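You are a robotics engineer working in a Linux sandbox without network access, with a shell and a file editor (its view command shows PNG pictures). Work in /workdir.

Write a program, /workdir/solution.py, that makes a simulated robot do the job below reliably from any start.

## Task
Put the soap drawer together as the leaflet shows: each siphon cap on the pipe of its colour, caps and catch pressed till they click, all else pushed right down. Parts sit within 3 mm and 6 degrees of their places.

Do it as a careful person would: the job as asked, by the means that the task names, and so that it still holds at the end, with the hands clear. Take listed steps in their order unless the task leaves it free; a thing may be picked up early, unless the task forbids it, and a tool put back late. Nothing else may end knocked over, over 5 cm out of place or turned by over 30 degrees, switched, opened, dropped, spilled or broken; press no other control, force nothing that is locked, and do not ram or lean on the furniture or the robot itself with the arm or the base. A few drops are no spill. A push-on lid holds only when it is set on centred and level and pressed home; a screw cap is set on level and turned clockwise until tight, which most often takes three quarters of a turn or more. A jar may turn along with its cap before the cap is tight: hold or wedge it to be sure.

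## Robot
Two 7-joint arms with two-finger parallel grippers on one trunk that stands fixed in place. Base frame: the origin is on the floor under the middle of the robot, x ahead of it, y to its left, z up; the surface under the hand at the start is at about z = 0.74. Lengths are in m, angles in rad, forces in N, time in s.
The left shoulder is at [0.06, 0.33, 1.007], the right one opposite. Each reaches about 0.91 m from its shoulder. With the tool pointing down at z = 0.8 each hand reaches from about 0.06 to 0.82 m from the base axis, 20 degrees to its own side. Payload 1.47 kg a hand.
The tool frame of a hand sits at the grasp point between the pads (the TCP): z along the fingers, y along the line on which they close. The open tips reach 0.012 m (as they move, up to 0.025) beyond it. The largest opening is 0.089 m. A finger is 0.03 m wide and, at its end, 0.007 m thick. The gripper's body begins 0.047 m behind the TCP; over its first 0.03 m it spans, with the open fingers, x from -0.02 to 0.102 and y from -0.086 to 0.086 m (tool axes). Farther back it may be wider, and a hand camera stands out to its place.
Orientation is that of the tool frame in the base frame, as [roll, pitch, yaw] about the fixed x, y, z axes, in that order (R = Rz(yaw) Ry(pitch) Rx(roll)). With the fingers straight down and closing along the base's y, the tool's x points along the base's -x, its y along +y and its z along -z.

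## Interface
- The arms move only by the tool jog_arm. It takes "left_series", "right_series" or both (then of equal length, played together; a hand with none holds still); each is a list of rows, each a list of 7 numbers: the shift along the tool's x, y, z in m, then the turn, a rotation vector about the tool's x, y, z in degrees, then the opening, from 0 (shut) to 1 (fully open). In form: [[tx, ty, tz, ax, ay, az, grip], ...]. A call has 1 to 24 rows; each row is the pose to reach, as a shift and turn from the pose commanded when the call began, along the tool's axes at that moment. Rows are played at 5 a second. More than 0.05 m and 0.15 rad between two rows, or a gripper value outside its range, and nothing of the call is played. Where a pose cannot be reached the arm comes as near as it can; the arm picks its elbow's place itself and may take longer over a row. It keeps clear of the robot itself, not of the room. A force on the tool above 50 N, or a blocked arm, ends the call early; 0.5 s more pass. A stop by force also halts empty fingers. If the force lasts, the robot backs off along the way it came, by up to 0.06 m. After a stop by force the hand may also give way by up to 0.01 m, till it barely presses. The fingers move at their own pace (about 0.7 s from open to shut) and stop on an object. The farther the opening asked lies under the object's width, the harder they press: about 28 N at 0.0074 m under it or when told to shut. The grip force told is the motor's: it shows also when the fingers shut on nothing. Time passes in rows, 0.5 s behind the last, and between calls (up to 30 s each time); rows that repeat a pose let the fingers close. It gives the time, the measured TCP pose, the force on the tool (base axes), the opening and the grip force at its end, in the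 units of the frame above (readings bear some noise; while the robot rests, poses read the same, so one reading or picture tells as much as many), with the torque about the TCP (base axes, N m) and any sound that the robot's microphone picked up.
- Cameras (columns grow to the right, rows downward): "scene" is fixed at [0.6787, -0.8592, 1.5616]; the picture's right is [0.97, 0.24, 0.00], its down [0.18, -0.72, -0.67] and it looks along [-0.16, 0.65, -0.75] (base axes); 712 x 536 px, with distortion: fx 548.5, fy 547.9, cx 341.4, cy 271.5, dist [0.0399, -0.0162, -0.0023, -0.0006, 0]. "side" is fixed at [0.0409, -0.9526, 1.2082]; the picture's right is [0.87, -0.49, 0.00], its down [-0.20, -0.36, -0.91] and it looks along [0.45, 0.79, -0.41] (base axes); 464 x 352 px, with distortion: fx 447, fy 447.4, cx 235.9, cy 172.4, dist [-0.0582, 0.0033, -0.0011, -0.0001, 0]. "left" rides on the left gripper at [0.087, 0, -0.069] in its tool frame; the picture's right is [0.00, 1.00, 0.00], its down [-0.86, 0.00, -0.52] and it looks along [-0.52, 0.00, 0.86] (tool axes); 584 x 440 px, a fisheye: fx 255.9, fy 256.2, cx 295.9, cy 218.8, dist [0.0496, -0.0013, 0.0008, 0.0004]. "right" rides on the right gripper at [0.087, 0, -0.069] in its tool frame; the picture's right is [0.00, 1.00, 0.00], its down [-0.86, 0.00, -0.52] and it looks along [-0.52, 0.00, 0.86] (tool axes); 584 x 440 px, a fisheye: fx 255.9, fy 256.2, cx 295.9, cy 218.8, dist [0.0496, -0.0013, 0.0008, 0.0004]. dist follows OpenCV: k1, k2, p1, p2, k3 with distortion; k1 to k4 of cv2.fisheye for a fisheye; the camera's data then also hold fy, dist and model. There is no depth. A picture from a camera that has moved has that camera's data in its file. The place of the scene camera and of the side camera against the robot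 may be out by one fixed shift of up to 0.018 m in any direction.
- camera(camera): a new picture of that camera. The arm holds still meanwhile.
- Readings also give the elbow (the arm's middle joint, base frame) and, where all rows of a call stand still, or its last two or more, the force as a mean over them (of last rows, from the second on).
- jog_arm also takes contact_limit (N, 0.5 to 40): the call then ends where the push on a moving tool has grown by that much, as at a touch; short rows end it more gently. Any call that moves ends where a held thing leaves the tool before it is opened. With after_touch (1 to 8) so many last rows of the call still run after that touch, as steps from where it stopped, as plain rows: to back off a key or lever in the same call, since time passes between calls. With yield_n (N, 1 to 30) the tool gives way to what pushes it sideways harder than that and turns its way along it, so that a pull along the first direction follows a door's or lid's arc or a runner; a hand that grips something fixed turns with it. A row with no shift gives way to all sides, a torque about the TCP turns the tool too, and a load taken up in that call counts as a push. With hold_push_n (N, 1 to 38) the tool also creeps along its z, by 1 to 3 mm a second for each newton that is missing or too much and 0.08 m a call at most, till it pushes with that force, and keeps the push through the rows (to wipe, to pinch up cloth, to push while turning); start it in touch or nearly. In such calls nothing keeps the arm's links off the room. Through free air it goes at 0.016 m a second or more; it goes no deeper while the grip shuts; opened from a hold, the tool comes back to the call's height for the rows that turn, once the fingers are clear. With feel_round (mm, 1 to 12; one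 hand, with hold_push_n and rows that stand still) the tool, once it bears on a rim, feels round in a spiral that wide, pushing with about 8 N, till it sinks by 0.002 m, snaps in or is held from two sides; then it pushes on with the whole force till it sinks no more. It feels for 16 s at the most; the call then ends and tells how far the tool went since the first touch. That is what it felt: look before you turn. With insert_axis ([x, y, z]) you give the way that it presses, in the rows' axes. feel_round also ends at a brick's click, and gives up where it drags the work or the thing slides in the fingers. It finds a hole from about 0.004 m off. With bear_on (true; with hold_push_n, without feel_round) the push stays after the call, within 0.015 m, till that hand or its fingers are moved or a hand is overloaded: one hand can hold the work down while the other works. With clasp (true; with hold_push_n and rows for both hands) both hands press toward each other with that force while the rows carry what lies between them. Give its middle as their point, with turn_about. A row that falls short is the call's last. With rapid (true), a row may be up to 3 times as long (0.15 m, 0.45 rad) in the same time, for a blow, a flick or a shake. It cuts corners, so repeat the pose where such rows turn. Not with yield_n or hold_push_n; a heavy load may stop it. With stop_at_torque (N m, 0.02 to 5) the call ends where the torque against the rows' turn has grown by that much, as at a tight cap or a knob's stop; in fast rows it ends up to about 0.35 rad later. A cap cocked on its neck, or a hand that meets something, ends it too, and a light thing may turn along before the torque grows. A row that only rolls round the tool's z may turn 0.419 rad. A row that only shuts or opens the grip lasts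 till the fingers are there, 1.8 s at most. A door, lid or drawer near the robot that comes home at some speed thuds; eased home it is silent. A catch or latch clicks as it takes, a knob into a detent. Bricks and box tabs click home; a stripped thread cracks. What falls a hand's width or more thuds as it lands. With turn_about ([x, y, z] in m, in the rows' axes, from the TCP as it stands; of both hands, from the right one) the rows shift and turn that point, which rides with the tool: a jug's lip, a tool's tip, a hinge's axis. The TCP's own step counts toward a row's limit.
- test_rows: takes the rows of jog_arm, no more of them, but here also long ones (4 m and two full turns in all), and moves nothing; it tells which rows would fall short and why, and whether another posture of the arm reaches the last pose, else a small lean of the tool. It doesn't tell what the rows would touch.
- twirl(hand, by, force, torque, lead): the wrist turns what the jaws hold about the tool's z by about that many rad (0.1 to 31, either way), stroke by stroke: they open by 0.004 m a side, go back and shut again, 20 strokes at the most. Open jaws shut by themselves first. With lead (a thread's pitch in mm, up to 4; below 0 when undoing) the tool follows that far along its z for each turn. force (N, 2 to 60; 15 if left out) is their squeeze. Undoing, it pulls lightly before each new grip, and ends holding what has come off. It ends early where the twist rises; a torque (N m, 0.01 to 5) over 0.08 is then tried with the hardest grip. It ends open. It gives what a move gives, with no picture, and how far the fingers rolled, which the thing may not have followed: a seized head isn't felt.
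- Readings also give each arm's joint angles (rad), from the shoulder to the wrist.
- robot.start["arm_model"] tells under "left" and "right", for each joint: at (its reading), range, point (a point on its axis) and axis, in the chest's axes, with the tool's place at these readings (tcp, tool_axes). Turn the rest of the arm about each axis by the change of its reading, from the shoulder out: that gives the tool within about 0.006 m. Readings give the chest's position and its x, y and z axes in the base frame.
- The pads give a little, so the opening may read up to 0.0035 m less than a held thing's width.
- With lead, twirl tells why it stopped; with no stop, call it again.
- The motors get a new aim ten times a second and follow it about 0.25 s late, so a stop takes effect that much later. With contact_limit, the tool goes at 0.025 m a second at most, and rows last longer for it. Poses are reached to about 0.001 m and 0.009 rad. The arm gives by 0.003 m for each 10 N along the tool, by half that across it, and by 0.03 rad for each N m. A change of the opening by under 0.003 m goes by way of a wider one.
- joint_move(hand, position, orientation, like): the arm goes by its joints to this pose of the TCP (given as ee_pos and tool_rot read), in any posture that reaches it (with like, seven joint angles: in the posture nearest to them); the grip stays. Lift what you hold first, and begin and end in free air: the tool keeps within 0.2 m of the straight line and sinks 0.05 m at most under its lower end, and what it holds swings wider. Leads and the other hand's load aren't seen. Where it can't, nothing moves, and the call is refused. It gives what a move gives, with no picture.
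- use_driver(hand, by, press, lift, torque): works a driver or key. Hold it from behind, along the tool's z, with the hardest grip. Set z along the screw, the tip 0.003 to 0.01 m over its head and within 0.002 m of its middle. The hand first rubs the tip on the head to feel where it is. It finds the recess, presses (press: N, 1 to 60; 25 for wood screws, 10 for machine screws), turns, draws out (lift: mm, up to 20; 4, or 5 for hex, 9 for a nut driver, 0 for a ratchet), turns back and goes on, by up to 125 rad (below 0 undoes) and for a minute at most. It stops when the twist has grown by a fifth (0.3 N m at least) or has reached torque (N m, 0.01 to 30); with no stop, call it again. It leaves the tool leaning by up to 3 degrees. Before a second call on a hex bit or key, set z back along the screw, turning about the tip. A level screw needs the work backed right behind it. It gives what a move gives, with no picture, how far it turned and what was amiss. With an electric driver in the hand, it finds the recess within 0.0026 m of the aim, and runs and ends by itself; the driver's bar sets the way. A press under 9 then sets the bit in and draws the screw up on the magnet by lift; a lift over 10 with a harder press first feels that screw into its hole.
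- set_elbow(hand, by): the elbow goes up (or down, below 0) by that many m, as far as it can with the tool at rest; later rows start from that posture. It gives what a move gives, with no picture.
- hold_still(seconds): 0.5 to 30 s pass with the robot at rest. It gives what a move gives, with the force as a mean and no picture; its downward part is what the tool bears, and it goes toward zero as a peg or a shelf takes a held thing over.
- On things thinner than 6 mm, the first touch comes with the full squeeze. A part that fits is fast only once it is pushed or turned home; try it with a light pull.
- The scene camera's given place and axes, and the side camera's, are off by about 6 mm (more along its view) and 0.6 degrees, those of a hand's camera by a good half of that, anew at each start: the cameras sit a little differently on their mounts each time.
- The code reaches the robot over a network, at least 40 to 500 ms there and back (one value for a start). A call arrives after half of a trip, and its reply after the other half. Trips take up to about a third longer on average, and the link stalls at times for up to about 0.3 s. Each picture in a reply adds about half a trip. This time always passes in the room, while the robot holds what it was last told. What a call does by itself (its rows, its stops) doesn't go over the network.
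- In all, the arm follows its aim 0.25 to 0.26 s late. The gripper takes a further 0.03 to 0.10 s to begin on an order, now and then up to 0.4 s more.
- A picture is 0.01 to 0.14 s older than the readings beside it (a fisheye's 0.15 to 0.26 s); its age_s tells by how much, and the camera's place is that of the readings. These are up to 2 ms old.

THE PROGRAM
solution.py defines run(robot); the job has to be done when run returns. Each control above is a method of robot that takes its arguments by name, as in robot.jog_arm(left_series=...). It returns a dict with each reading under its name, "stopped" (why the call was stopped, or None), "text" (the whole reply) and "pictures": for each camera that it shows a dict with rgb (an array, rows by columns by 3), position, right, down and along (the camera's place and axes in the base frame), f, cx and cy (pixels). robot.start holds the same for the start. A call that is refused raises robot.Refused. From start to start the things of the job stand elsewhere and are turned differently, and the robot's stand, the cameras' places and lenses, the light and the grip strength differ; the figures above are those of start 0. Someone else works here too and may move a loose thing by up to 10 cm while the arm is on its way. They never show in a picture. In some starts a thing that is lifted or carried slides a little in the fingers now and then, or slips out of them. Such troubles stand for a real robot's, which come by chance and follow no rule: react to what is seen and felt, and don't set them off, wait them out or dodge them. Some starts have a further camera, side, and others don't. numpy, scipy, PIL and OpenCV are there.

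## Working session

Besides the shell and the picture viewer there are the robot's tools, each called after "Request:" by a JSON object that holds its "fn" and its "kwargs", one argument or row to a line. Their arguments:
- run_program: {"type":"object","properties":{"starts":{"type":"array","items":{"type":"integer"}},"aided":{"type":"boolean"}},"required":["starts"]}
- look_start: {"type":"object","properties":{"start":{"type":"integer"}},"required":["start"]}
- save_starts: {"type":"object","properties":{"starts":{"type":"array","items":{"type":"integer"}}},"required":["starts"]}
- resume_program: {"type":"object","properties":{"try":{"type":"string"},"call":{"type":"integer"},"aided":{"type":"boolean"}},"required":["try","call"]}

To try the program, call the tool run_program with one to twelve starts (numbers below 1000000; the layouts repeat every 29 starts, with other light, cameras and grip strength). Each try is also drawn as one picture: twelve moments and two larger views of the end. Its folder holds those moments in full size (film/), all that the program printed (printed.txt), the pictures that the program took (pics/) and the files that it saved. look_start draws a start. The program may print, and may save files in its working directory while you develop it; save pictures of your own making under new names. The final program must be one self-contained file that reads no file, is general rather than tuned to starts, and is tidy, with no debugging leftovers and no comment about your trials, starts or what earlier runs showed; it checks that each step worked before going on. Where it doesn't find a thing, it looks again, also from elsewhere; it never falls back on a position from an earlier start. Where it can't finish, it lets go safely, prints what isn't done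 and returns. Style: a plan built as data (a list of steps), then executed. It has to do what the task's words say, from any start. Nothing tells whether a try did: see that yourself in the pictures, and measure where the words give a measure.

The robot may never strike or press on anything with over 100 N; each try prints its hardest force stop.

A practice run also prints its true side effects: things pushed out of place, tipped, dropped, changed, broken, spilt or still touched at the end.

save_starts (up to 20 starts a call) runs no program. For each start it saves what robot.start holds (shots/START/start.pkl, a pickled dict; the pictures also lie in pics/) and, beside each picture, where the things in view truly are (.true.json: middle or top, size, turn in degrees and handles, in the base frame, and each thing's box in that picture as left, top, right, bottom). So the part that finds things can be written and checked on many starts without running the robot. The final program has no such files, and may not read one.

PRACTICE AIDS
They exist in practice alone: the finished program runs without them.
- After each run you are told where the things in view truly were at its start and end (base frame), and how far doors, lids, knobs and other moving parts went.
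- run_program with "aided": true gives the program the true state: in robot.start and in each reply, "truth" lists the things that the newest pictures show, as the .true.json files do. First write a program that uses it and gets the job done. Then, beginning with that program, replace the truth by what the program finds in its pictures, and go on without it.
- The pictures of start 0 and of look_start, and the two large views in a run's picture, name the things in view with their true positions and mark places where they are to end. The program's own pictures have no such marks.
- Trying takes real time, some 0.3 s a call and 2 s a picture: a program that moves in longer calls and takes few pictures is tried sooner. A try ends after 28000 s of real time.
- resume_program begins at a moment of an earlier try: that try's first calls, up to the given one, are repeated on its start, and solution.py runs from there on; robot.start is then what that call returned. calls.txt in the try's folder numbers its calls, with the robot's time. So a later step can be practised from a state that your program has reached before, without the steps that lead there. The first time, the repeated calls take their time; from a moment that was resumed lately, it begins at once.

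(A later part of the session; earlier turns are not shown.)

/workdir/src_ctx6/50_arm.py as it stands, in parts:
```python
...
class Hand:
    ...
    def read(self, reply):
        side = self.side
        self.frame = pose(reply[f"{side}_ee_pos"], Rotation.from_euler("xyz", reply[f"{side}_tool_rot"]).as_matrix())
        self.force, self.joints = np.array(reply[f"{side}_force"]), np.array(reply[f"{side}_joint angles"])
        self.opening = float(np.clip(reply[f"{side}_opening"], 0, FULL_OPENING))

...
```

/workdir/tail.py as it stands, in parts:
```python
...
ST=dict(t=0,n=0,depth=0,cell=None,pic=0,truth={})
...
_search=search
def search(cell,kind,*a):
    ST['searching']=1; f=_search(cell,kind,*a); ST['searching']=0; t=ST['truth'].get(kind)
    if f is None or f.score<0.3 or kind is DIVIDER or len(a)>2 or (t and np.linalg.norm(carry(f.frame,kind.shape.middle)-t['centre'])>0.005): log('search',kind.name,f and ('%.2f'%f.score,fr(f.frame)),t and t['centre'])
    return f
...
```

```bash
cd /workdir && cat src/70_look.py src/80_grasp.py
```

```text
# ---------------------------------------------------------------- looking

SEEN, CLEARLY_SEEN = 0.22, 0.36
SURVEY_SPOTS = ((0.52, 0.06), (0.72, 0.1), (0.72, 0.4), (0.5, 0.38))
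SEARCH_ROUNDS = ((0, 1), (0.14, 0.3), (0.3, 0.3), (0.14, 0.3), (np.inf, 1), (0.14, 0.3), (0.14, SEEN), (0.14, SEEN))


def picture(cell, hand):
    reply = cell.robot.camera(camera=hand.side)
    return View(reply["pictures"][hand.side], hand.lens, Boxes.joined([hand.boxes(), cell.other(hand).body()]))


def looking(hand, point, distance, heading, lean):
    """The tool frame from which the camera sees the point, a little above the fingers."""
    rotation = turn(heading * Z) @ turn(lean * Y) @ DOWN
    return pose(point - rotation @ carry(hand.camera, [0, -0.12 * distance, distance]), rotation)


def viewpoints(cell, hand, kind, frame, distance, earlier):
    """Free tool frames to look at a thing from: first those near at hand that show much of it, and anew."""
    middle, other = carry(frame, kind.shape.middle), cell.other(hand)
    tools = [looking(hand, middle, distance, heading, lean) for heading in np.arange(16) * np.pi / 8
             for lean in (0.5, 0.25, 0.0, -0.25, -0.5, -0.75)]
    busy = Boxes.joined([whole_arm(other).at(pose(-drop * Z)) for drop in (0, 0.06) if other.load])
    things = cell.things()
    screens = Boxes.joined([cell.screens(kind)] + [other.body()] * bool(other.load))
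    choices = []
    for tool, joints, fine in zip(tools, *hand.chain.solve(tools)):
        boxes = outfit(hand).at(tool)
        if not fine or hand.chain.slack(tool) < 0 or boxes.lowest() < SAFE_HEIGHT or room(boxes, things) < 0.02:
            continue
        if Boxes.joined([boxes, hand.chain.links(joints)]).clearance(busy, 0.05) < 0.03:
            continue
        eye = (tool @ hand.camera)[:3, 3]
        index, outline = kind.shape.edges_from(carry(inverse(frame), eye))
        points = carry(frame, kind.shape.points[index[outline]])
        shown = ~Boxes.joined([screens, boxes]).hide(eye, points)
        if shown.mean() > 0.15:
            spread = np.linalg.eigvalsh(np.cov(unit(points[shown] - eye).T))[1:].prod() ** 0.25
            sight = unit(eye - middle)
            news = min([np.linalg.norm(np.cross(sight, unit(view.frame[:3, 3] - middle))) for view in earlier]
                       + [0.8, 0.3 + abs(sight @ other.frame[:3, 1]) if cell.holder(kind) else 1])
            choices.append((np.log(shown.mean() * spread * (news + 0.05)) - 0.07 * effort(hand, tool, joints), tool))
    return [tool for _, tool in sorted(choices, key=lambda choice: -choice[0])]


def look_at(cell, hands, kind, frame, distance, earlier):
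    """A picture of a thing by the first of the hands that gets to a viewpoint, or None."""
    for hand in hands:
        for tool in [tool for extra in (0, 0.05, 0.12) for tool in
                     viewpoints(cell, hand, kind, frame, distance + extra, earlier)[:2]][:2]:
            with contextlib.suppress(NoWay):
                travel(cell, hand, tool, aside=not cell.other(hand).load)
                return picture(cell, hand)
    return None


def nearest_hands(cell, point):
    return sorted(cell.hands, key=lambda hand: np.linalg.norm(hand.chain.shoulder - point) + bool(hand.load))


def survey(cell):
    """Pictures of the whole table, straight down from high above."""
    views, rotation = [], turn(np.pi * Z) @ turn(0.54 * Y) @ DOWN
    for hand in (hand for hand in cell.hands if not hand.load):
        park(cell, cell.other(hand))
        hand.asked = IDLE_OPENING
        for x, y in SURVEY_SPOTS:
            eye = hand.outward * y + [x, 0, TABLE + 0.41]
            travel(cell, hand, pose(eye - rotation @ hand.camera[:3, 3], rotation))
            views.append(picture(cell, hand))
    return views


def search(cell, kind, views, within=np.inf, upright=False):
    """The best fit of a thing anywhere so near its last known place, or None."""
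    near, white = carry(cell.at.get(kind, np.eye(4)), kind.shape.middle), kind.shape.colour == "white"
    others = {other: frame for other, frame in cell.at.items() if other is not kind}
    walls = [other.shape.boxes.at(frame).grown(0.005) for other, frame in others.items() if other in (SHELL, PANEL)]
    floors = cell.ground.floors(others, near, within, kind in (DIVIDER, PANEL) and not upright)
    blockers, best = Boxes.joined([cell.screens(kind)] + walls * white), None
    for rests in [rests_of(kind)[:1]] if upright or kind in (SHELL, RACK) else [rests_of(kind), leanings_of(kind)]:
        if rests and (best is None or best.score < CLEARLY_SEEN + 0.04):
            fits = [best, identify(kind, rests, views, floors, blockers, not white)]
            best = max(filter(None, fits), key=lambda fit: fit.score, default=None)
    return best


def calibrate(cell):
    """Learns how the two cameras really sit, from pictures of the shell from several sides."""
    views = []
    for hand in cell.hands[::-1]:
        own = []
        for _ in range(4):
            own += filter(None, [look_at(cell, [hand], SHELL, cell.at[SHELL], 0.22, own)])
        views += own
    fit = settled(SHELL, cell.at[SHELL], cell.screens(SHELL))
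    former = [(hand.lens.twist, hand.lens.weight) for hand in cell.hands]
    adjust([fit], views, WIDE, calibrate=True)
    if fit.score < CLEARLY_SEEN:
        for hand, (twist_before, weight) in zip(cell.hands, former):
            hand.lens.twist, hand.lens.weight = twist_before, weight
        raise Trouble("the shell was not seen clearly")
    cell.note(SHELL, fit.frame)


def take_stock(cell):
    """Finds the table, the shell and then every other thing."""
    cell.at.clear()
    views = survey(cell)
    cell.ground = Ground(views)
    shell = search(cell, SHELL, views[:4])
    if shell is None:
        raise Trouble("the shell was not found")
    cell.note(SHELL, shell.frame)
    calibrate(cell)
    for kind in (RACK, PANEL, BLUE_CAP, YELLOW_CAP, SIEVE, CUP, COVER, CATCH, ORANGE, GREEN, DIVIDER):
        for upright in (False,) if kind in (CATCH, DIVIDER) else (True, False):
            fit = search(cell, kind, views, upright=upright)
            if fit and fit.score > SEEN:
                cell.note(kind, fit.frame)
                break


def refit(cell, kind, views, frame):
    """The best fit of a resting thing that starts from the frame."""
    return best_fit(lambda start: settled(kind, start, cell.screens(kind)), [frame], views)


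def locate(cell, kind):
    """Looks closely at a thing, and farther and farther round if it is not there; gives the views of it."""
    views = []
    for within, enough in SEARCH_ROUNDS:
        score = 0.0
        if kind in cell.at:
            hands = nearest_hands(cell, cell.at[kind][:3, 3])
            distance = 0.3 if 0.2 < within < np.inf else 0.22 if kind is SHELL else 0.17
            views += filter(None, [look_at(cell, hands, kind, cell.at[kind], distance, views[-2:])])
            fit = right_way_round(kind, refit(cell, kind, views[-2:], cell.at[kind]), views[-2:])
            score, firm = fit.score, set_firmly(kind.shape, fit.frame, fit.blockers) is not None
            if score > SEEN:
                cell.note(kind, fit.frame)
            if score > CLEARLY_SEEN and (len(views) > 1 or firm):
                return views[-2:]
        if within == np.inf or kind not in cell.at:
            views, within = survey(cell) + views[-4:], np.inf
        rival = within and search(cell, kind, views, within)
        if rival and rival.score > max(SEEN, score + 0.06):
            cell.note(kind, rival.frame)
        elif score > enough:
            return views[-2:]
    raise Trouble(f"the {kind.name} was not found")


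def regauge(cell, hand, views):
    """The best fit of a held thing: as it was taken or, where that is clearly better, slid between the pads."""
    kind, screens = hand.load.kind, cell.screens(hand.load.kind)
    contact = hand.frame @ pose(Z * (tip_reach(hand.load.grasp.width) - 0.007))

    def pinched(shift, swing, frame):
        play = leeway(frame, hand.frame[:3, :3], (shift, 0.0007, shift), (0.015, swing, 0.015))
        return Fit(kind.shape, frame, play, screens)

    fit = best_fit(functools.partial(pinched, 0.001, 0.008), [hand.held()], views, steady=hand.lens)
    slides = [(0, 0, 0)] + [(x, z, swing) for x in (-0.008, 0, 0.008) for z in (0, 0.008)
                            for swing in (-0.4, -0.2, 0, 0.2, 0.4) if fit.score < CLEARLY_SEEN + 0.15]
    starts = [contact @ twist([x, 0, z, 0, swing, 0]) @ inverse(contact) @ hand.held() for x, z, swing in slides]
    slid = best_fit(functools.partial(pinched, 0.005, 0.1), starts, views, [FAR], hand.lens)
    return slid if slid.score > fit.score + 0.03 + min(0.12, 0.5 * gap(slid.frame, fit.frame)[1]) else fit


def measured(cell, kind, views, turned=False):
    """The fit of a thing, held or at rest; None if the pictures do not show it about where it was taken to be."""
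    hand = cell.holder(kind)
    fit = regauge(cell, hand, views) if hand else refit(cell, kind, views, cell.at[kind])
    fit = right_way_round(kind, fit, views) if turned else fit
    return fit if fit.score > SEEN else None


def remeasure(cell, kind, views, turned=False):
    """Sets a thing's frame right by the pictures; false if they do not show it there."""
    fit = measured(cell, kind, views, turned)
    if fit:
        cell.note(kind, fit.frame)
    return bool(fit)


def relate(cell, kind, views):
    """Sets a part's frame and the shell's right against each other; false if the pictures do not show the part."""
    if not remeasure(cell, SHELL, views):
        locate(cell, SHELL)
        raise Trouble("the shell had to be found again")
    hand = cell.holder(kind)
    part, shell = measured(cell, kind, views, turned=bool(hand)), settled(SHELL, cell.at[SHELL], cell.screens(SHELL))
    if part:
        adjust([shell, part], [view.loosened(hand and hand.lens) for view in views], FAR[1:], calibrate=True)
        cell.note(SHELL, shell.frame)
        cell.note(kind, part.frame)
    return bool(part)

# ---------------------------------------------------------------- choosing grasps

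BACK_OFF = 0.045
TILTS = np.radians([0, 12, -12, 24, -24, 36, -36, 48, -48])
PICK_SPARES, RELEASE_SPARES = (0.016, 0.009, 0.005), (0.014, 0.007, 0.004)


@dataclass
class Stand:
    """A hand at a thing: its grasp, the thing's frame, how wide the fingers may open there, and the cost."""
    hand: Hand
    grasp: Grasp
    thing: np.ndarray
    opening: float
    cost: float = 0.0

    @property
    def tool(self):
        return self.thing @ self.grasp.frame


@functools.lru_cache(None)
def grasps_of(kind, pressing=False):
    """Every grasp that a thing's pinches allow, or every way to press on it."""
    grasps = []
    for rank, pinch in enumerate(pinch for pinch in kind.pinches if (pinch.width == 0) == pressing):
        width, across = pinch.width / 1000, np.eye(3)[pinch.axis]
        ways = [side * axis for axis in np.delete(np.eye(3), pinch.axis, 0) for side in (1, -1)]
        for (k, point), (j, depth), way, tilt in itertools.product(
                enumerate(pinch.points), enumerate(pinch.depths), ways, TILTS):
            aside = np.cross(across, way)
            along = way * np.cos(tilt) + aside * np.sin(tilt)
            tip = (point + way * (depth - 15 * abs(np.sin(tilt))) + aside * 10 * np.sin(2 * tilt)) / 1000
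            grasps += [Grasp(pose(tip - along * tip_reach(width), np.c_[np.cross(closing, along), closing, along]),
                             width, 0.25 * rank ** 2 + 0.02 * k + 0.12 * j) for closing in (across, -across)]
    return grasps


@functools.lru_cache(None)
def skewed_grasps_of(kind):
    """Grasps that come at a thing's faces askew; they do for sliding it, as it turns to fit the fingers."""
    return [Grasp(about @ standing(0, 0, 0, skew) @ inverse(about) @ grasp.frame, grasp.width, grasp.cost + abs(skew))
            for grasp in grasps_of(kind) if grasp.frame[2, 2] < -0.5 and abs(grasp.frame[2, 1]) < 0.1
            for about in [pose(carry(grasp.frame, 0.015 * Z))] for skew in (-0.7, -0.45, -0.2, 0.2, 0.45, 0.7)]


def rough_grasps_of(kind, frame):
    """Grasps from above on whatever of a thing comes between the pads; they do for getting it out of a corner."""
    points, grasps = carry(frame, np.r_[kind.shape.points, kind.shape.filling]), []
    for heading, lean, aside, depth in itertools.product(
            np.arange(24) * np.pi / 12, (0, 0.2, -0.2), (0, 0.008, -0.008, 0.014, -0.014), (0.02, 0.012, 0.006)):
        rotation = turn(heading * Z) @ turn(lean * Y) @ DOWN
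        local = points @ rotation
        along = local[:, 0].mean() + aside
        beside = local[np.abs(local[:, 0] - along) < 0.015]
        if len(beside) > 20:
            tip = min(beside[:, 2].min() + depth, beside[:, 2].max() - 0.001)
            pinched = beside[beside[:, 2] <= tip, 1]
            if len(pinched) > 20 and 0.002 < (width := np.ptp(pinched)) < FULL_OPENING - 0.005:
                middle = (pinched.min() + pinched.max()) / 2
                tool = pose(rotation @ (along, middle, tip - tip_reach(width)), rotation)
                grasps.append(Grasp(inverse(frame) @ tool, width, 20 * abs(aside) + 10 * width - 20 * depth))
    return grasps


def drawing_back(tool, opening):
    """The room that a hand takes on its way to a frame or from it."""
    return Boxes.joined([hand_boxes(round(opening, 3)).at(backed(tool, share * BACK_OFF))
                         for share in np.linspace(0, 1, 4)])


def lifting(tool, opening):
    return Boxes.joined([hand_boxes(round(opening, 3)).at(shifted(tool, rise * Z)) for rise in (0, 0.02, 0.04)])


@functools.lru_cache(None)
def goes_round(kind, grasp, opening):
    """Whether the hand gets into a grasp without meeting the thing itself."""
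    return drawing_back(grasp.frame, opening).clearance(kind.shape.boxes, 0.0) > -0.0008


def crampedness(boxes, obstacles):
    """What it costs that a hand has little room beside it; below it, little is enough."""
    wide = room(boxes, obstacles, 0.004)
    if wide < 0.0008:
        return np.inf
    return wide < 0.004 and 0.6 * ramp(max(wide, room(boxes.at(pose(0.003 * Z)), obstacles, 0.004)), 0.004, 0)


def stands(cell, hand, kind, frame, grasps, spares):
    """For each grasp that it can, the best way for a hand to take or leave a thing in a frame."""
    frames, obstacles, found = np.array(kind.alike(frame)), cell.things(kind), []
    tools = frames @ np.reshape([grasp.frame for grasp in grasps], (-1, 1, 4, 4))
    tilt = np.arccos(np.clip(-tools[..., 2, 2], -1, 1))
    slack = np.minimum(hand.chain.slack(tools), hand.chain.slack(pose(0.05 * Z) @ tools))
    likely = (tilt < 1.0) & (slack > 0)
    joints, fine = hand.chain.solve(tools[likely])
    costs = 2 * tilt ** 2 + 0.2 * ramp(slack, 0.03, 0)
    costs[likely] += np.where(fine, 0.2 * ramp(np.abs(joints[:, 6]), 2.0, 2.85), np.inf)
    costs[~likely] = np.inf
    for grasp, row, bounds in zip(grasps, tools, costs):
        best = Stand(hand, grasp, frame, 0.0, np.inf)
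        for k, (rank, spare) in itertools.product(np.argsort(bounds), enumerate(spares)):
            cost, opening = bounds[k] + grasp.cost + 0.06 * rank ** 2, min(FULL_OPENING, grasp.width + spare)
            if cost < best.cost and goes_round(kind, grasp, opening):
                cost += crampedness(Boxes.joined([drawing_back(row[k], opening), lifting(row[k], grasp.width)]), obstacles)
                if cost < best.cost:
                    best = Stand(hand, grasp, frames[k], opening, cost)
        found += [best] * bool(best.cost < np.inf)
    return sorted(found, key=lambda stand: stand.cost)


def all_stands(cell, kind, frame, grasps, spares):
    return sorted((stand for hand in cell.hands for stand in stands(cell, hand, kind, frame, grasps, spares)),
                  key=lambda stand: stand.cost)


def picks_of(cell, kind, frame):
    return all_stands(cell, kind, frame, grasps_of(kind), PICK_SPARES)


def best_carry(cell, kind, picks, frame):
    """The best of the picks from which the same hand can leave the thing in the frame, with that stand."""
    pairs = []
    for hand in cell.hands:
        own = {pick.grasp: pick for pick in picks if pick.hand is hand}
        pairs += [(own[place.grasp], place) for place in stands(cell, hand, kind, frame, list(own), RELEASE_SPARES)]
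    return min(pairs, key=lambda pair: pair[0].cost + pair[1].cost, default=None)


def free_frames(cell, kind, rests):
    """Frames in which a thing could rest on free table, first where both hands reach best."""
    radius = np.linalg.norm(kind.shape.corners - kind.shape.middle, axis=1).max()
    spots, obstacles = cell.ground.grid[::6, ::6].reshape(-1, 3), cell.things(kind)
    spots = sorted(spots[cell.ground.margin(spots) > radius + 0.02],
                   key=lambda spot: max(np.linalg.norm(hand.chain.shoulder - spot) for hand in cell.hands))
    for spot, rest, heading in itertools.product(spots, rests, np.arange(0, 2 * np.pi / min(kind.fold, 2), np.pi / 4)):
        frame = standing(*spot[:2], 0, heading) @ rest
        if spot[0] > 0.36 and kind.shape.boxes.at(frame).clearance(obstacles) > 0.028:
            yield frame


def best_stopover(cell, kind, picks, rests, goal=None):
    """A pick and a place on the table for a thing; if a goal is given, one from which it can be carried there."""
    pairs = (best_carry(cell, kind, picks, frame) for frame in itertools.islice(free_frames(cell, kind, rests), 60))
    for pick, place in itertools.islice(filter(None, pairs), 8):
        if goal is None or best_carry(cell, kind, picks_of(cell, kind, place.thing), goal):
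            return pick, place
    return None


def meeting(giver, taker):
    """A frame above the table in which both hands can have their grasps on a thing, or None."""
    one, other = giver.grasp.frame, taker.grasp.frame
    if not -0.6 < one[:3, 2] @ other[:3, 2] < 0.75 or drawing_back(one, giver.grasp.width + 0.012).clearance(
            drawing_back(other, taker.grasp.width + PICK_SPARES[0]), 0.008) < 0.007:
        return None
    across, up, outward = unit(other[:3, 2] - one[:3, 2]), -unit(other[:3, 2] + one[:3, 2]), giver.hand.outward
    level = np.c_[np.cross(outward, Z), outward, Z] @ np.c_[np.cross(across, up), across, up].T
    frames = np.array([pose((ahead, 0, TABLE + 0.2), turn(heading * Z) @ level) @ pose(-(one + other)[:3, 3] / 2)
                       for heading in (0, 0.35, -0.35, 0.7, -0.7) for ahead in (0.5, 0.44, 0.56)])
    postures = [stand.hand.chain.solve(frames @ stand.grasp.frame) for stand in (giver, taker)]
    for frame, giving, gives, taking, takes in zip(frames, *postures[0], *postures[1]):
        if gives and takes and giver.hand.chain.links(giving).clearance(taker.hand.chain.links(taking)) > 0.02:
            return frame
    return None


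def best_handover(cell, kind, picks, goal):
    """The stands of a hand that can pick a thing and of the other, which can take it from there to the goal."""
    places = [Stand(place.hand, Grasp(same @ place.grasp.frame, place.grasp.width), goal, 0.0, place.cost)
              for place in all_stands(cell, kind, goal, grasps_of(kind), RELEASE_SPARES)[:150]
              for same in kind.alike(np.eye(4))[::max(1, kind.fold // 4)]]
    pairs = [(pick, place) for pick in picks[:150] for place in places if pick.hand is not place.hand]
    for pick, place in sorted(pairs, key=lambda pair: pair[0].cost + pair[1].cost):
        frame = meeting(pick, place)
        if frame is not None:
            return pick, Stand(place.hand, place.grasp, frame, min(FULL_OPENING, place.grasp.width + PICK_SPARES[0]))
    return None


def ease(cell, step, shell):
    """How easily the hand that is to bring a part reaches its place, were the shell in that frame."""
    spot = pose(carry(shell, step.place[:3, 3] * [1, 1, 0]) + 0.11 * Z, DOWN)
    near = nearest_hands(cell, cell.at.get(step.kind, shell)[:3, 3])
    return min(hand.chain.slack(spot) for hand in near[:2 if step.kind is DIVIDER else 1])


def first_slide(cell, kind, picks, frames):
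    """The first of the frames to which one of the picks can slide a thing over free table, with that pick."""
    start, boxes = cell.at[kind], kind.shape.boxes
    obstacles = cell.things(kind, *(cell.contents() if kind is SHELL else ()))
    tight = min(0.008, boxes.at(start).clearance(obstacles) - 0.001)
    for frame in frames:
        path = np.array(glide(start, frame, 0.015))
        if cell.ground.margin(carry(frame, boxes.middle)).min() < 0.02 or any(
                boxes.at(passed).clearance(obstacles) < tight for passed in path):
            continue
        for pick in picks[:40]:
            tools, chain = path @ inverse(start) @ pick.tool, pick.hand.chain
            if chain.slack(tools).min() > 0 and all(room(drawing_back(tool, pick.opening), obstacles) > 0.002
                                                    for tool in tools) and chain.solve(tools)[1].all():
                return pick, tools[-1]
    return None


def shifts_of(frame):
    return [shifted(frame, (x, y, 0)) for x in np.arange(-0.24, 0.07, 0.015) for y in np.arange(-0.18, 0.19, 0.015)]


def shell_slide(cell, steps):
    """A slide of the shell to where the steps left are easier and the last part has room; or None."""
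    shell, last = cell.at[SHELL], steps[-1]
    whole = Boxes.joined([SHELL.shape.boxes, last.kind.shape.boxes.at(last.place)])
    obstacles = cell.things(SHELL, *cell.contents(), last.kind)

    def worth(frame):
        eases = np.minimum([ease(cell, step, frame) for step in steps], 0.03)
        cramped = ramp(whole.at(frame).clearance(obstacles), 0.008, 0.002)
        return (eases[0] + eases.min() + eases.mean()) / 3 - 0.05 * gap(frame, shell)[0] - 0.05 * cramped

    needed = worth(shell) + 0.012
    frames = sorted((frame for frame in shifts_of(shell) if worth(frame) > needed), key=worth, reverse=True)
    return frames and first_slide(cell, SHELL, picks_of(cell, SHELL, shell), frames)


def nearer_slide(cell, kind, picks):
    """A slide that brings a far thing within easy reach, or nearer to it; or None."""
    start = cell.at[kind]

    def worth(frame):
        spot = pose(carry(frame, kind.shape.middle) + 0.02 * Z, DOWN)
        return min(0.02, max(hand.chain.slack(spot) for hand in cell.hands)) - 0.1 * gap(frame, start)[0]

    needed = worth(start) + 0.02
    frames = sorted((frame for frame in shifts_of(start) if worth(frame) > needed), key=worth, reverse=True)
    return frames and first_slide(cell, kind, picks or all_stands(
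        cell, kind, start, skewed_grasps_of(kind), (0.016, 0.028, 0.04)), frames)
```

```bash
cd /workdir && cat src/90_act.py src/95_plan.py
```

```text
# ---------------------------------------------------------------- handling things

HOVER = 0.064
TOUCH, DRAG, PUSHES = 5.0, 14.0, (10.0, 15.0, 21.0, 28.0)


def draw_back(hand, distance=BACK_OFF):
    hand.follow(glide(hand.frame, backed(hand.frame, distance), 0.006))


def lift(hand, height):
    hand.follow(glide(hand.frame, shifted(hand.frame, height * Z), 0.009))


def seize(cell, kind, stand, views, squarely=True):
    """Comes up to a thing, makes sure by one more look that it is still there, and shuts the fingers on it."""
    hand, giver, before = stand.hand, cell.holder(kind), cell.where(kind)
    hand.asked = stand.opening
    travel(cell, hand, backed(stand.tool, BACK_OFF), aside=not giver)
    view = picture(cell, hand)
    alone = measured(cell, kind, [view])
    if alone is None:
        raise Trouble(f"the {kind.name} is no longer where it was seen")
    moved = np.linalg.norm(carry(alone.frame - before, kind.shape.middle)) > 0.006
    if moved or not remeasure(cell, kind, [view] + views):
        cell.note(kind, alone.frame)
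    thing = cell.where(kind) @ inverse(before) @ stand.thing
    if kind.fold > 2:
        thing[:3, :3] = turn(swing_between(stand.thing[:3, 2], thing[:3, 2])) @ stand.thing[:3, :3]
    tool = thing @ stand.grasp.frame
    if gap(tool, stand.tool)[0] > 0.005 or gap(tool, stand.tool)[1] > 0.12:
        raise Trouble(f"the {kind.name} has moved")
    hand.trim(backed(tool, 0.03), 0.0007)
    if hand.feel(tool, TOUCH) or gap(hand.frame, tool)[0] < 0.003:
        hand.trim(tool, 0.0007)
        hand.set_opening(0)
        width = stand.grasp.width if squarely else hand.opening
        if max(SHUT, width - 0.005) < hand.opening < width + 0.003:
            hand.load = Load(kind, Grasp(inverse(thing) @ hand.frame, width), doubtful=not squarely)
            return
        hand.set_opening(stand.opening)
    draw_back(hand)
    stand.grasp.cost += 0.5
    raise Trouble(f"the fingers did not get hold of the {kind.name}")


def take(cell, kind, pick, views, squarely=True):
    seize(cell, kind, pick, views, squarely)
    lift(pick.hand, 0.04)


def let_go(cell, hand, opening):
    cell.release(hand)
    hand.set_opening(opening)
    draw_back(hand)


def put_down(cell, place):
    hand = place.hand
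    travel(cell, hand, shifted(place.tool, 0.04 * Z))
    hand.feel(shifted(place.tool, -0.006 * Z), TOUCH / 2, 0.002)
    let_go(cell, hand, max(place.opening, hand.opening + 0.004))


def watch(cell, hand):
    """Pictures of a held thing, by its own hand's camera and, each time from somewhere new, by the other's."""
    own = picture(cell, hand)
    other = look_at(cell, [cell.other(hand)], hand.load.kind, hand.held(), 0.2, [own, *cell.watched[-2:]])
    cell.watched += [other] * bool(other)
    return [own] + [other] * bool(other)


def hand_over(cell, giver, taker):
    """Passes a thing on in the air, once the pictures show that it is held as was thought."""
    kind, grasp = giver.load.kind, giver.load.grasp
    travel(cell, giver, taker.thing @ grasp.frame)
    views = watch(cell, giver) + watch(cell, giver)[1:]
    if not remeasure(cell, kind, views, turned=True):
        giver.load.doubtful = True
        raise Trouble(f"the {kind.name} was not seen in the hand")
    if gap(grasp.frame, giver.load.grasp.frame)[1] > 0.15 or gap(grasp.frame, giver.load.grasp.frame)[0] > 0.02:
        return
    seize(cell, kind, Stand(taker.hand, taker.grasp, giver.held(), taker.opening), views[1:])
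    let_go(cell, giver, grasp.width + 0.012)
    park(cell, giver)
    cell.watched.clear()


def slide(cell, kind, pick, tool):
    """Slides a thing over the table by as much as the tool's frame lies from the pick."""
    seize(cell, kind, pick, [], squarely=False)
    pick.hand.feel(shifted(pick.hand.frame, (tool - pick.tool)[:3, 3]), DRAG, 0.005)
    let_go(cell, pick.hand, pick.opening)
    locate(cell, kind)


def push_home(hand, step, height):
    """Pushes harder and harder until the part clicks, or is down by the given measure of its height."""
    for force in PUSHES if step.clicks else PUSHES[:2]:
        hand.push(force)
        if hand.clicked if step.clicks else height() < 0.001:
            break
    hand.push(1.0, 5)


def insert(cell, step, place):
    """Lines a held part up over its place, feels it in and pushes it home; true if it clicked."""
    hand, seat = place.hand, inverse(cell.at[SHELL]) @ place.thing

    def aim(height):
        return cell.at[SHELL] @ pose(height * Z) @ seat @ hand.load.grasp.frame

    def height():
        return hand.held()[2, 3] - TABLE - seat[2, 3]

    travel(cell, hand, aim(HOVER - seat[2, 3]))
    hand.clicked = False
    for attempt in range(3):
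        if not relate(cell, step.kind, watch(cell, hand)) and attempt < 2:
            continue
        if gap(aim(0), place.tool)[0] > 0.012 or gap(aim(0), place.tool)[1] > 0.1:
            return False
        hand.trim(aim(height()), 0.001)
        if hand.feel(aim(step.entry + 0.003), TOUCH):
            hand.trim(aim(step.entry + 0.003), 0.0003, step.lever)
            hand.feel(aim(-0.002), TOUCH, 0.002)
        if abs(height() - step.entry) < 0.005:
            hand.push(PUSHES[0], 2, feel_round=3)
        if height() < step.entry - 0.005:
            push_home(hand, step, height)
            reached = cell.at[SHELL] @ pose(max(0.0, height()) * Z) @ seat
            let_go(cell, hand, place.opening)
            cell.note(step.kind, reached)
            return hand.clicked
        lift(hand, max(0.006, HOVER - seat[2, 3] - height()))
    hand.load.doubtful = True
    raise Trouble(f"the {step.kind.name} would not go in")


def press(cell, step):
    """Presses a part home with the shut fingers; true if it clicked or was felt to be right down."""
    goal, above = cell.at[SHELL] @ step.place, max(0.0, misplacement(cell, step)[1])
    stand = next(iter(all_stands(cell, step.kind, goal, grasps_of(step.kind, True), (0,))), None)
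    if stand is None:
        raise Trouble(f"no hand gets at the {step.kind.name} to press it")
    hand = stand.hand
    hand.asked, hand.clicked = 0.0, False

    def height():
        return hand.frame[2, 3] - stand.tool[2, 3]

    travel(cell, hand, shifted(stand.tool, (above + 0.03) * Z))
    hand.trim(shifted(stand.tool, (above + 0.008) * Z), 0.0007)
    if not hand.feel(shifted(stand.tool, -0.005 * Z), TOUCH, 0.002):
        push_home(hand, step, height)
    down = abs(height()) < 0.0013
    lift(hand, 0.04)
    return hand.clicked or down


def misplacement(cell, step):
    """How far a part is beside its place, how far above it, and by how much it is turned."""
    goal, frame = cell.at[SHELL] @ step.place, cell.at[step.kind]
    off = carry(frame, step.kind.shape.middle) - carry(goal, step.kind.shape.middle)
    angle = min(gap(same, goal)[1] for same in step.kind.alike(frame))
    return np.linalg.norm(off[:2]), off[2], np.arccos(min(1, frame[2, 2])) if step.kind.fold > 2 else angle


def inspect(cell, step):
    """Looks at a part in the shell from two sides, and at the shell; gives the views if they show the part there."""
    views, hands = [], nearest_hands(cell, cell.at[step.kind][:3, 3])
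    for kind, distance in ((step.kind, 0.17), (step.kind, 0.17), (SHELL, 0.22))[:3 if step.kind is PANEL else 2]:
        views += filter(None, [look_at(cell, hands, kind, cell.at[kind], distance, views)])
    return relate(cell, step.kind, views) and views

# ---------------------------------------------------------------- the plan

@dataclass
class Step:
    """A part, its place in the shell's frame, how far above that it first meets its guides, and whether it clicks."""
    kind: Kind
    place: np.ndarray
    entry: float
    clicks: bool = False

    @property
    def lever(self):
        return np.linalg.norm(self.kind.shape.corners[:, :2], axis=1).max().clip(0.03, 0.06)


def at(x, y, z, degrees=0):
    return standing(x / 1000, y / 1000, z / 1000, np.radians(degrees))


PLAN = [
    Step(BLUE_CAP, at(41, -28, 12), entry=0.022, clicks=True),
    Step(YELLOW_CAP, at(41, 60, 12), entry=0.022, clicks=True),
    Step(DIVIDER, at(5, 0, 4), entry=0.048),
    Step(ORANGE, at(40.75, 0, 4, 90), entry=0.048),
    Step(GREEN, at(-35.75, 45.3, 4, 90), entry=0.048),
    Step(SIEVE, at(-35.75, 73.2, 4), entry=0.048),
    Step(CUP, at(-36, -40, 4.5), entry=0.0065),
    Step(COVER, at(40.75, -51, 40), entry=0.012),
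    Step(CATCH, at(41, 113.6, 24), entry=0.016, clicks=True),
    Step(PANEL, at(0, -112, 0.5), entry=0.0515),
]


def steady_rests(kind):
    """The ways of resting in which a thing can be left on the table."""
    return rests_of(kind, 1.5)[0 if kind.stands else 1:]


def best_way(cell, step, picks):
    """The plainest way on for a part: its name, the pick that it begins with, and the stand that it leads to."""
    kind, goal = step.kind, cell.at[SHELL] @ step.place
    direct = best_carry(cell, kind, picks, goal)
    ways = (("carry", lambda: direct and (kind.stands or direct[1].cost < 1.0) and direct),
            ("put down", lambda: kind.stands and best_stopover(cell, kind, picks, rests_of(kind)[:1], goal)),
            ("hand over", lambda: best_handover(cell, kind, picks, goal)),
            ("carry", lambda: direct),
            ("put down", lambda: best_stopover(cell, kind, picks, steady_rests(kind))))
    return next(((name, *pair) for name, way in ways if (pair := way())), (None, None, None))


def holding(hand):
    return [Stand(hand, hand.load.grasp, hand.held(), hand.opening)]


def fetch(cell, steps, views):
    """Picks a part up; where it or its place is hard to reach, it or the shell is slid nearer first."""
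    step, kind = steps[0], steps[0].kind
    picks = picks_of(cell, kind, cell.at[kind])
    pair = best_carry(cell, kind, picks, cell.at[SHELL] @ step.place)
    if not pair or pair[1].cost > 0.6:
        if move := (ease(cell, step, cell.at[SHELL]) < 0 or step is steps[-1]) and shell_slide(cell, steps):
            return slide(cell, SHELL, *move)
        if move := (not picks or picks[0].cost > 1.2 and not kind.stands) and nearer_slide(cell, kind, picks):
            return slide(cell, kind, *move)
    if pick := best_way(cell, step, picks)[1]:
        return take(cell, kind, pick, views)
    rough = all_stands(cell, kind, cell.at[kind], rough_grasps_of(kind, cell.at[kind]), (0.012, 0.006, 0.003))
    if not rough:
        raise Trouble(f"no hand can get hold of the {kind.name}")
    return take(cell, kind, rough[0], views, squarely=False)


def set_aside(cell, hand):
    """Sets a held thing down on free table: steadily if that can be, else as it hangs from the fingers."""
    kind, tool = hand.load.kind, pose(rotation=DOWN)
    hanging = pose(Z * (TABLE + 0.002 - outfit(hand).at(tool).lowest())) @ tool @ inverse(hand.load.grasp.frame)
    pair = best_stopover(cell, kind, holding(hand), steady_rests(kind)) or best_stopover(cell, kind, holding(hand), [hanging])
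    if pair is None:
        raise Trouble(f"there is no room to set the {kind.name} down")
    put_down(cell, pair[1])


def deliver(cell, step, hand):
    """Takes a held part on toward its place; true if it clicked in."""
    way, _, stand = (None,) * 3 if hand.load.doubtful else best_way(cell, step, holding(hand))
    if way == "carry":
        return insert(cell, step, stand)
    if way == "hand over":
        hand_over(cell, hand, stand)
    elif way == "put down":
        put_down(cell, stand)
    else:
        set_aside(cell, hand)
    return False


def regroup(cell):
    """After a trouble: takes empty hands up out of the work, and makes sure of the shell."""
    for hand in cell.hands:
        if not hand.load and hand.boxes().lowest() < SAFE_HEIGHT:
            lift(hand, SAFE_HEIGHT + 0.005 - hand.boxes().lowest())
    locate(cell, SHELL)


def is_over_place(cell, step):
    if step.kind not in cell.at:
        return False
    aside, above, angle = misplacement(cell, step)
    return aside < 0.004 and above < step.entry - 0.003 and angle < 0.15


def carry_out(cell, steps):
    """Works at the first of the steps until it is seen, heard or felt to be done; false if that does not come about."""
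    step, home, presses, troubled = steps[0], False, 0, False
    cell.watched.clear()
    for _ in range(30):
        try:
            if troubled:
                regroup(cell)
                troubled = False
            if hand := cell.holder(step.kind):
                home, presses = deliver(cell, step, hand), 0
                continue
            views = is_over_place(cell, step) and inspect(cell, step) or locate(cell, step.kind)
            placed = is_over_place(cell, step)
            if home or placed and misplacement(cell, step)[1] < 0.0018 and (presses or not step.clicks):
                cell.fitted.append(step.kind)
                return True
            if placed and presses < 1 + step.clicks:
                presses += 1
                home = press(cell, step)
            else:
                fetch(cell, steps, views)
        except Trouble as trouble:
            print(f"{step.kind.name}: {trouble}")
            troubled = True
    return False


def stand_clear(cell):
    """Puts down whatever is still held, and takes both hands away."""
    for hand in cell.hands:
        with contextlib.suppress(Trouble):
            if hand.load:
                set_aside(cell, hand)
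        with contextlib.suppress(Trouble):
            park(cell, hand)


def run(robot):
    cell, left = Cell(robot), list(PLAN)
    for _ in range(3):
        try:
            take_stock(cell)
        except Trouble as trouble:
            print(trouble)
            continue
        while left and carry_out(cell, left):
            left.pop(0)
        break
    stand_clear(cell)
    print("Not done: " + ", ".join(step.kind.name for step in left) if left else "The drawer is put together.")
```

```bash
cd /workdir && python - <<'E'
s=open('tail.py').read()
s=s.replace("def search(cell,kind,*a):\n    ST['searching']=1; f=_search(cell,kind,*a);","def search(cell,kind,*a,**k):\n    ST['searching']=1; f=_search(cell,kind,*a,**k);")
s=s.replace("or len(a)>2 or","or len(a)>1 or")
open('tail.py','w').write(s)
E
cat mock.py; cat t5.py; cat par.sh; cat rp.py; cat ed.py; cat L; cat q1.py
```

```text
# planner-only mock over the saved layouts
exec(open('/workdir/fd.py').read())
import sys
class G:
    grid=plane_grid(WORK_AREA,TABLE,0.005)
    def __init__(s,back): s.back=back; s.back_row=Boxes.spanning([[(back,1.3),(-0.25,0.3),(TABLE-0.01,TABLE+0.27)],[(1.0,1.3),(-0.7,0.7),(TABLE-0.01,TABLE+0.27)]])
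    def margin(s,p): return np.minimum(np.minimum(p[...,0]-0.27,s.back-p[...,0]),0.6-np.abs(p[...,1]))
def layout(s,variant=0):
    d={}
    for f in glob.glob(f'/workdir/shots/{s}/pics/*.true.json'):
        for t in json.load(open(f))['things']: d[t['name']]=t
    class R: start=pickle.load(open(f'/workdir/shots/{s}/start.pkl','rb'))
    cell=Cell(R)
    for n,k in NAMES.items():
        if n not in d: continue
        t=d[n]; yaw=np.radians(t['yaw']+90*(k in (ORANGE,GREEN))); sg=1 if variant%2 else -1
        Rm=turn(yaw*Z)@turn(sg*np.radians(t['tilt'])*Y)
        if k is DIVIDER and t['tilt']>60: Rm=turn(yaw*Z)@turn(sg*np.pi/2*Y); t['centre'][2]=max(t['centre'][2],0.7475)
        F=pose(t['centre']-Rm@k.shape.middle,Rm)
        if t['tilt']==0 and F[2,3]<TABLE+0.002: F[2,3]=TABLE
        cell.at[k]=F
    back=max(carry(F,k.shape.corners)[:,0].max() for k,F in cell.at.items() if abs(F[1,3])<0.3)+0.09
    cell.ground=G(back); return cell
def show(st): return '%s w%.0f t%.0f c%.2f'%(st.hand.side[0],st.grasp.width*1000,np.degrees(np.arccos(min(1,-st.tool[2,2]))),st.cost)
if __name__=='__main__':
  for s in map(int,sys.argv[1:]):
    cell=layout(s,s); out=[]; t0=time.time()
    def locate(c,k): return []
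    def take(c,k,p,v): p.hand.frame=p.tool; p.hand.load=Load(k,p.grasp); p.hand.opening=p.grasp.width; cur.append('pick '+show(p))
    def slide(c,k,p,t): d=(t-p.tool)[:3,3]; cur.append('SLIDE %s %s %s'%(k.name[-5:],show(p),np.round(d[:2]*100,1))); c.note(k,shifted(c.at[k],d))
    def put_down(c,p): cur.append('PUT '+show(p)+str(np.round(p.thing[:2,3],2))); c.note(p.hand.load.kind,p.thing); p.hand.load=None
    def hand_over(c,g,t): cur.append('HAND '+show(t)); t.hand.load=Load(g.load.kind,t.grasp); t.hand.frame=t.tool; g.load=None
    def insert(c,st,p): cur.append('in '+show(p)); c.note(st.kind,p.thing); p.hand.load=None; return True
    for k,step in enumerate(PLAN):
        cur=[]; ok=False
        if step.kind not in cell.at: out.append(step.kind.name+' unseen'); cell.at[step.kind]=cell.at[SHELL]@step.place; cell.fitted.append(step.kind); continue
        try:
            for _ in range(8):
                h=cell.holder(step.kind)
                if h:
                    if deliver(cell,step,h): ok=True; break
                else: fetch(cell,PLAN[k:],[])
        except Trouble as e: cur.append('FAIL '+str(e))
        for h in cell.hands: h.load=None
        cell.at[step.kind]=cell.at[SHELL]@step.place; cell.fitted.append(step.kind)
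        tot=sum(float(c.split(' c')[1][:4]) for c in cur if ' c' in c and 'FAIL' not in c and 'SLIDE' not in c)
        if not ok or len(cur)>2+(step.kind is DIVIDER) or tot>1.0 or len(sys.argv)<4: out.append(step.kind.name.split()[-1 if step.kind not in (ORANGE,) else 0]+': '+', '.join(cur)+('' if ok else ' !!!'))
    print(s,'%.0fs'%(time.time()-t0),' | '.join(out),flush=True)
# replay take_stock's searches on all dumped runs
exec(open('/workdir/rp.py').read())
def stock(run):
    L=[load(run,n) for n in range(1,18)]; c=L[16][0]; V=[v for _,v in L[:8]]; T={}
    for cc,_ in L[:16]: T.update(cc.truth)
    for (cc,v) in L[:8]: v.lens=c.hands[v.tag[0]=='r'].lens
    c.all=dict(c.at); c.at={SHELL:c.at[SHELL]}; return c,V,T
if __name__=='__main__':
  for run in sys.argv[1:]:
    c,V,T=stock(run); out=[]; t0=time.time()
    for kind in (RACK, PANEL, BLUE_CAP, YELLOW_CAP, SIEVE, CUP, COVER, CATCH, ORANGE, GREEN, DIVIDER):
        t1=time.time(); fit=search(c,kind,V,rests_of(kind)[:None if kind in (CATCH, DIVIDER) else 1])
        if fit is None: out.append(kind.name+' NONE'); continue
        c.note(kind,fit.frame); e=np.linalg.norm(carry(fit.frame,kind.shape.middle)-T[kind]['centre'])*1000 if kind in T else -1
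        if e>5 or fit.score<0.3 or kind.shape.colour=='white': out.append('%s %.2f e%.0f'%(kind.name.split()[-1],fit.score,e))
    print(run,'%.0fs(%.0f)'%(time.time()-t0,time.time()-t1),' | '.join(out),'tilt %.0f/%s'%(np.degrees(np.arccos(fit.frame[2,2])),T[DIVIDER].get('tilt')),flush=True)
#!/bin/bash
# par.sh script args... : two processes
s=$1; shift; a=(); b=(); i=0; for x in "$@"; do if ((i%2)); then b+=($x); else a+=($x); fi; ((i++)); done
export OMP_NUM_THREADS=1 OPENBLAS_NUM_THREADS=1
python $s "${a[@]}" > /tmp/pa.txt 2>&1 & python $s "${b[@]}" > /tmp/pb.txt 2>&1; wait; cat /tmp/pa.txt /tmp/pb.txt | cut -c1-260
exec(open('/workdir/fd.py').read())
import sys
BY={k.name:k for k in NAMES.values()}
def load(run,n):
    """cell as it was at picture n, and the view"""
    d=glob.glob(f'/workdir/runs/{run}')[0]
    class R: start=pickle.load(open(d+'/start.pkl','rb'))
    p,side,st,truth=pickle.load(open(d+'/p%03d.pkl'%n,'rb'))
    c=Cell(R); c.at={BY[k]:F for k,F in st['at'].items()}; c.fitted=[BY[k] for k in st['fitted']]; c.truth={NAMES[t['name']]:t for t in truth or [] if t['name'] in NAMES}
    for h in c.hands:
        s=st['hands'][h.side]; h.frame,h.opening,h.joints,h.camera=s['frame'],s['opening'],s['joints'],s['camera']; h.asked=h.opening
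        h.lens.twist,h.lens.weight,h.lens.cast=s['lens']
        if s['load']: h.load=Load(BY[s['load'][0]],Grasp(s['load'][1],s['load'][2]))
    if st['ground']:
        g=Ground.__new__(Ground); g.grid=plane_grid(WORK_AREA,TABLE,0.005); g.inland=st['ground'][0]; g.back_row=Boxes(**st['ground'][1]); c.ground=g
    h=c.hands[side=='right']; R.camera=lambda camera:{'pictures':{camera:p}}
    v=picture(c,h); v.tag=side[0]+str(n); v.raw=p; return c,v
def crop(v,kind,F,size=(380,330),pad=25,blockers=None,reach=2):
    """overlay: green = edge found near the model, red = not"""
    pts=v.pixels(carry(F,kind.shape.corners)); lo=np.maximum(pts.min(0)-pad,0).astype(int); hi=np.minimum(pts.max(0)+pad,v.rgb.shape[1::-1]).astype(int)
    if (hi-lo).min()<4: return np.zeros((10,10,3),np.uint8)
    sc=min(size[0]/(hi-lo)[0],size[1]/(hi-lo)[1]); M=np.array([[sc,0,-lo[0]*sc],[0,sc,-lo[1]*sc]],float)
    im=cv2.warpAffine((v.rgb*255).astype(np.uint8),M,tuple(((hi-lo)*sc).astype(int).tolist()),flags=cv2.INTER_CUBIC)
    e=find_edges(v,kind.shape,F,blockers or Boxes.joined([]),reach)
    if e:
        good=ramp(e.trust,0.07,0.3)*np.exp(-(misfit(e,F)[0]/0.9)**2)
        for u,g,o in zip((v.pixels(carry(F,e.points))-lo)*sc,good,e.outline): cv2.circle(im,(int(u[0]*16),int(u[1]*16)),20 if o else 12,(0,255,0) if g>0.4 else (255,0,0),-1,cv2.LINE_AA,4)
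    return im
def strip(run,ns,kind,fn='v/a.png',n=4,**k):
    ims=[]
    for i in ns:
        c,v=load(run,i); ims.append(crop(v,kind,c.where(kind),blockers=c.screens(kind),**k))
    sheet(ims,n,fn,list(ns))
def sub(f,a,b,n=1):
    f='/workdir/'+(f if '.' in f else __import__('glob').glob('/workdir/src/'+f+'*')[0][9:]); s=open(f).read(); assert a in s,(f,a); open(f,'w').write(s.replace(a,b,n))
def redo(f,name,new):
    """replace a top-level def/class"""
    import re
    f=__import__('glob').glob('/workdir/src/'+f+'*')[0]; s=open(f).read()
    m=re.search(r'^(@[^\n]*\n)*(def|class) '+name+r'\b.*?(?=\n\n\n|\n\Z)',s,re.S|re.M); assert m,name
    s=s[:m.start()]+new.strip('\n')+s[m.end():]; open(f,'w').write(s.replace('\n\n\n\n\n\n','\n\n\n'))
#!/bin/sh
grep -v -E "PRINT" /workdir/runs/$1/log.txt | tail -n +${2:-1} | head -${3:-60} | cut -c1-170
exec(open('/workdir/rp.py').read())
c,v=load('014_start166',105); K=CATCH; F=c.at[K]
print(c.truth.get(K),carry(F,K.shape.middle),F[2,:3]); print(len(picks_of(c,K,F)))
t=time.time(); G=rough_grasps_of(K,F); R=all_stands(c,K,F,G,(0.012,0.006,0.003)); print(len(G),len(R),time.time()-t)
for s in R[:5]: print(s.hand.side,s.grasp.width,s.opening,s.cost,(inverse(c.at[SHELL])@s.tool)[:3].round(3).tolist())
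print((inverse(c.at[SHELL])@F).round(3))
strip('014_start166',(104,105),K,size=(500,420),pad=70)
```

```bash
cd /workdir; ls runs shots
```

```text
runs:
003_start1
004_start1
005_start1
005_start3
005_start4
005_start5
005_start6
005_start7
006_start13
006_start24
006_start6
006_start8
007_start29
007_start31
007_start32
007_start47
008_start58
008_start60
008_start61
008_start63
008_start65
008_start69
008_start70
008_start71
008_start76
008_start79
008_start80
008_start83
009_start103
009_start109
009_start87
009_start95
010_start109
011_start103
011_start109
011_start87
011_start95
012_start118
012_start119
012_start123
012_start127
012_start128
012_start134
012_start137
012_start141
013_start137
014_start147
014_start148
014_start150
014_start152
014_start156
014_start157
014_start160
014_start162
014_start163
014_start166
014_start170
014_start173
015_start173
016_start173
017_start173
018_start173

shots:
0
1
10
11
12
13
14
15
16
17
18
19
2
20
21
22
23
24
25
26
27
28
3
4
5
6
7
8
9
```

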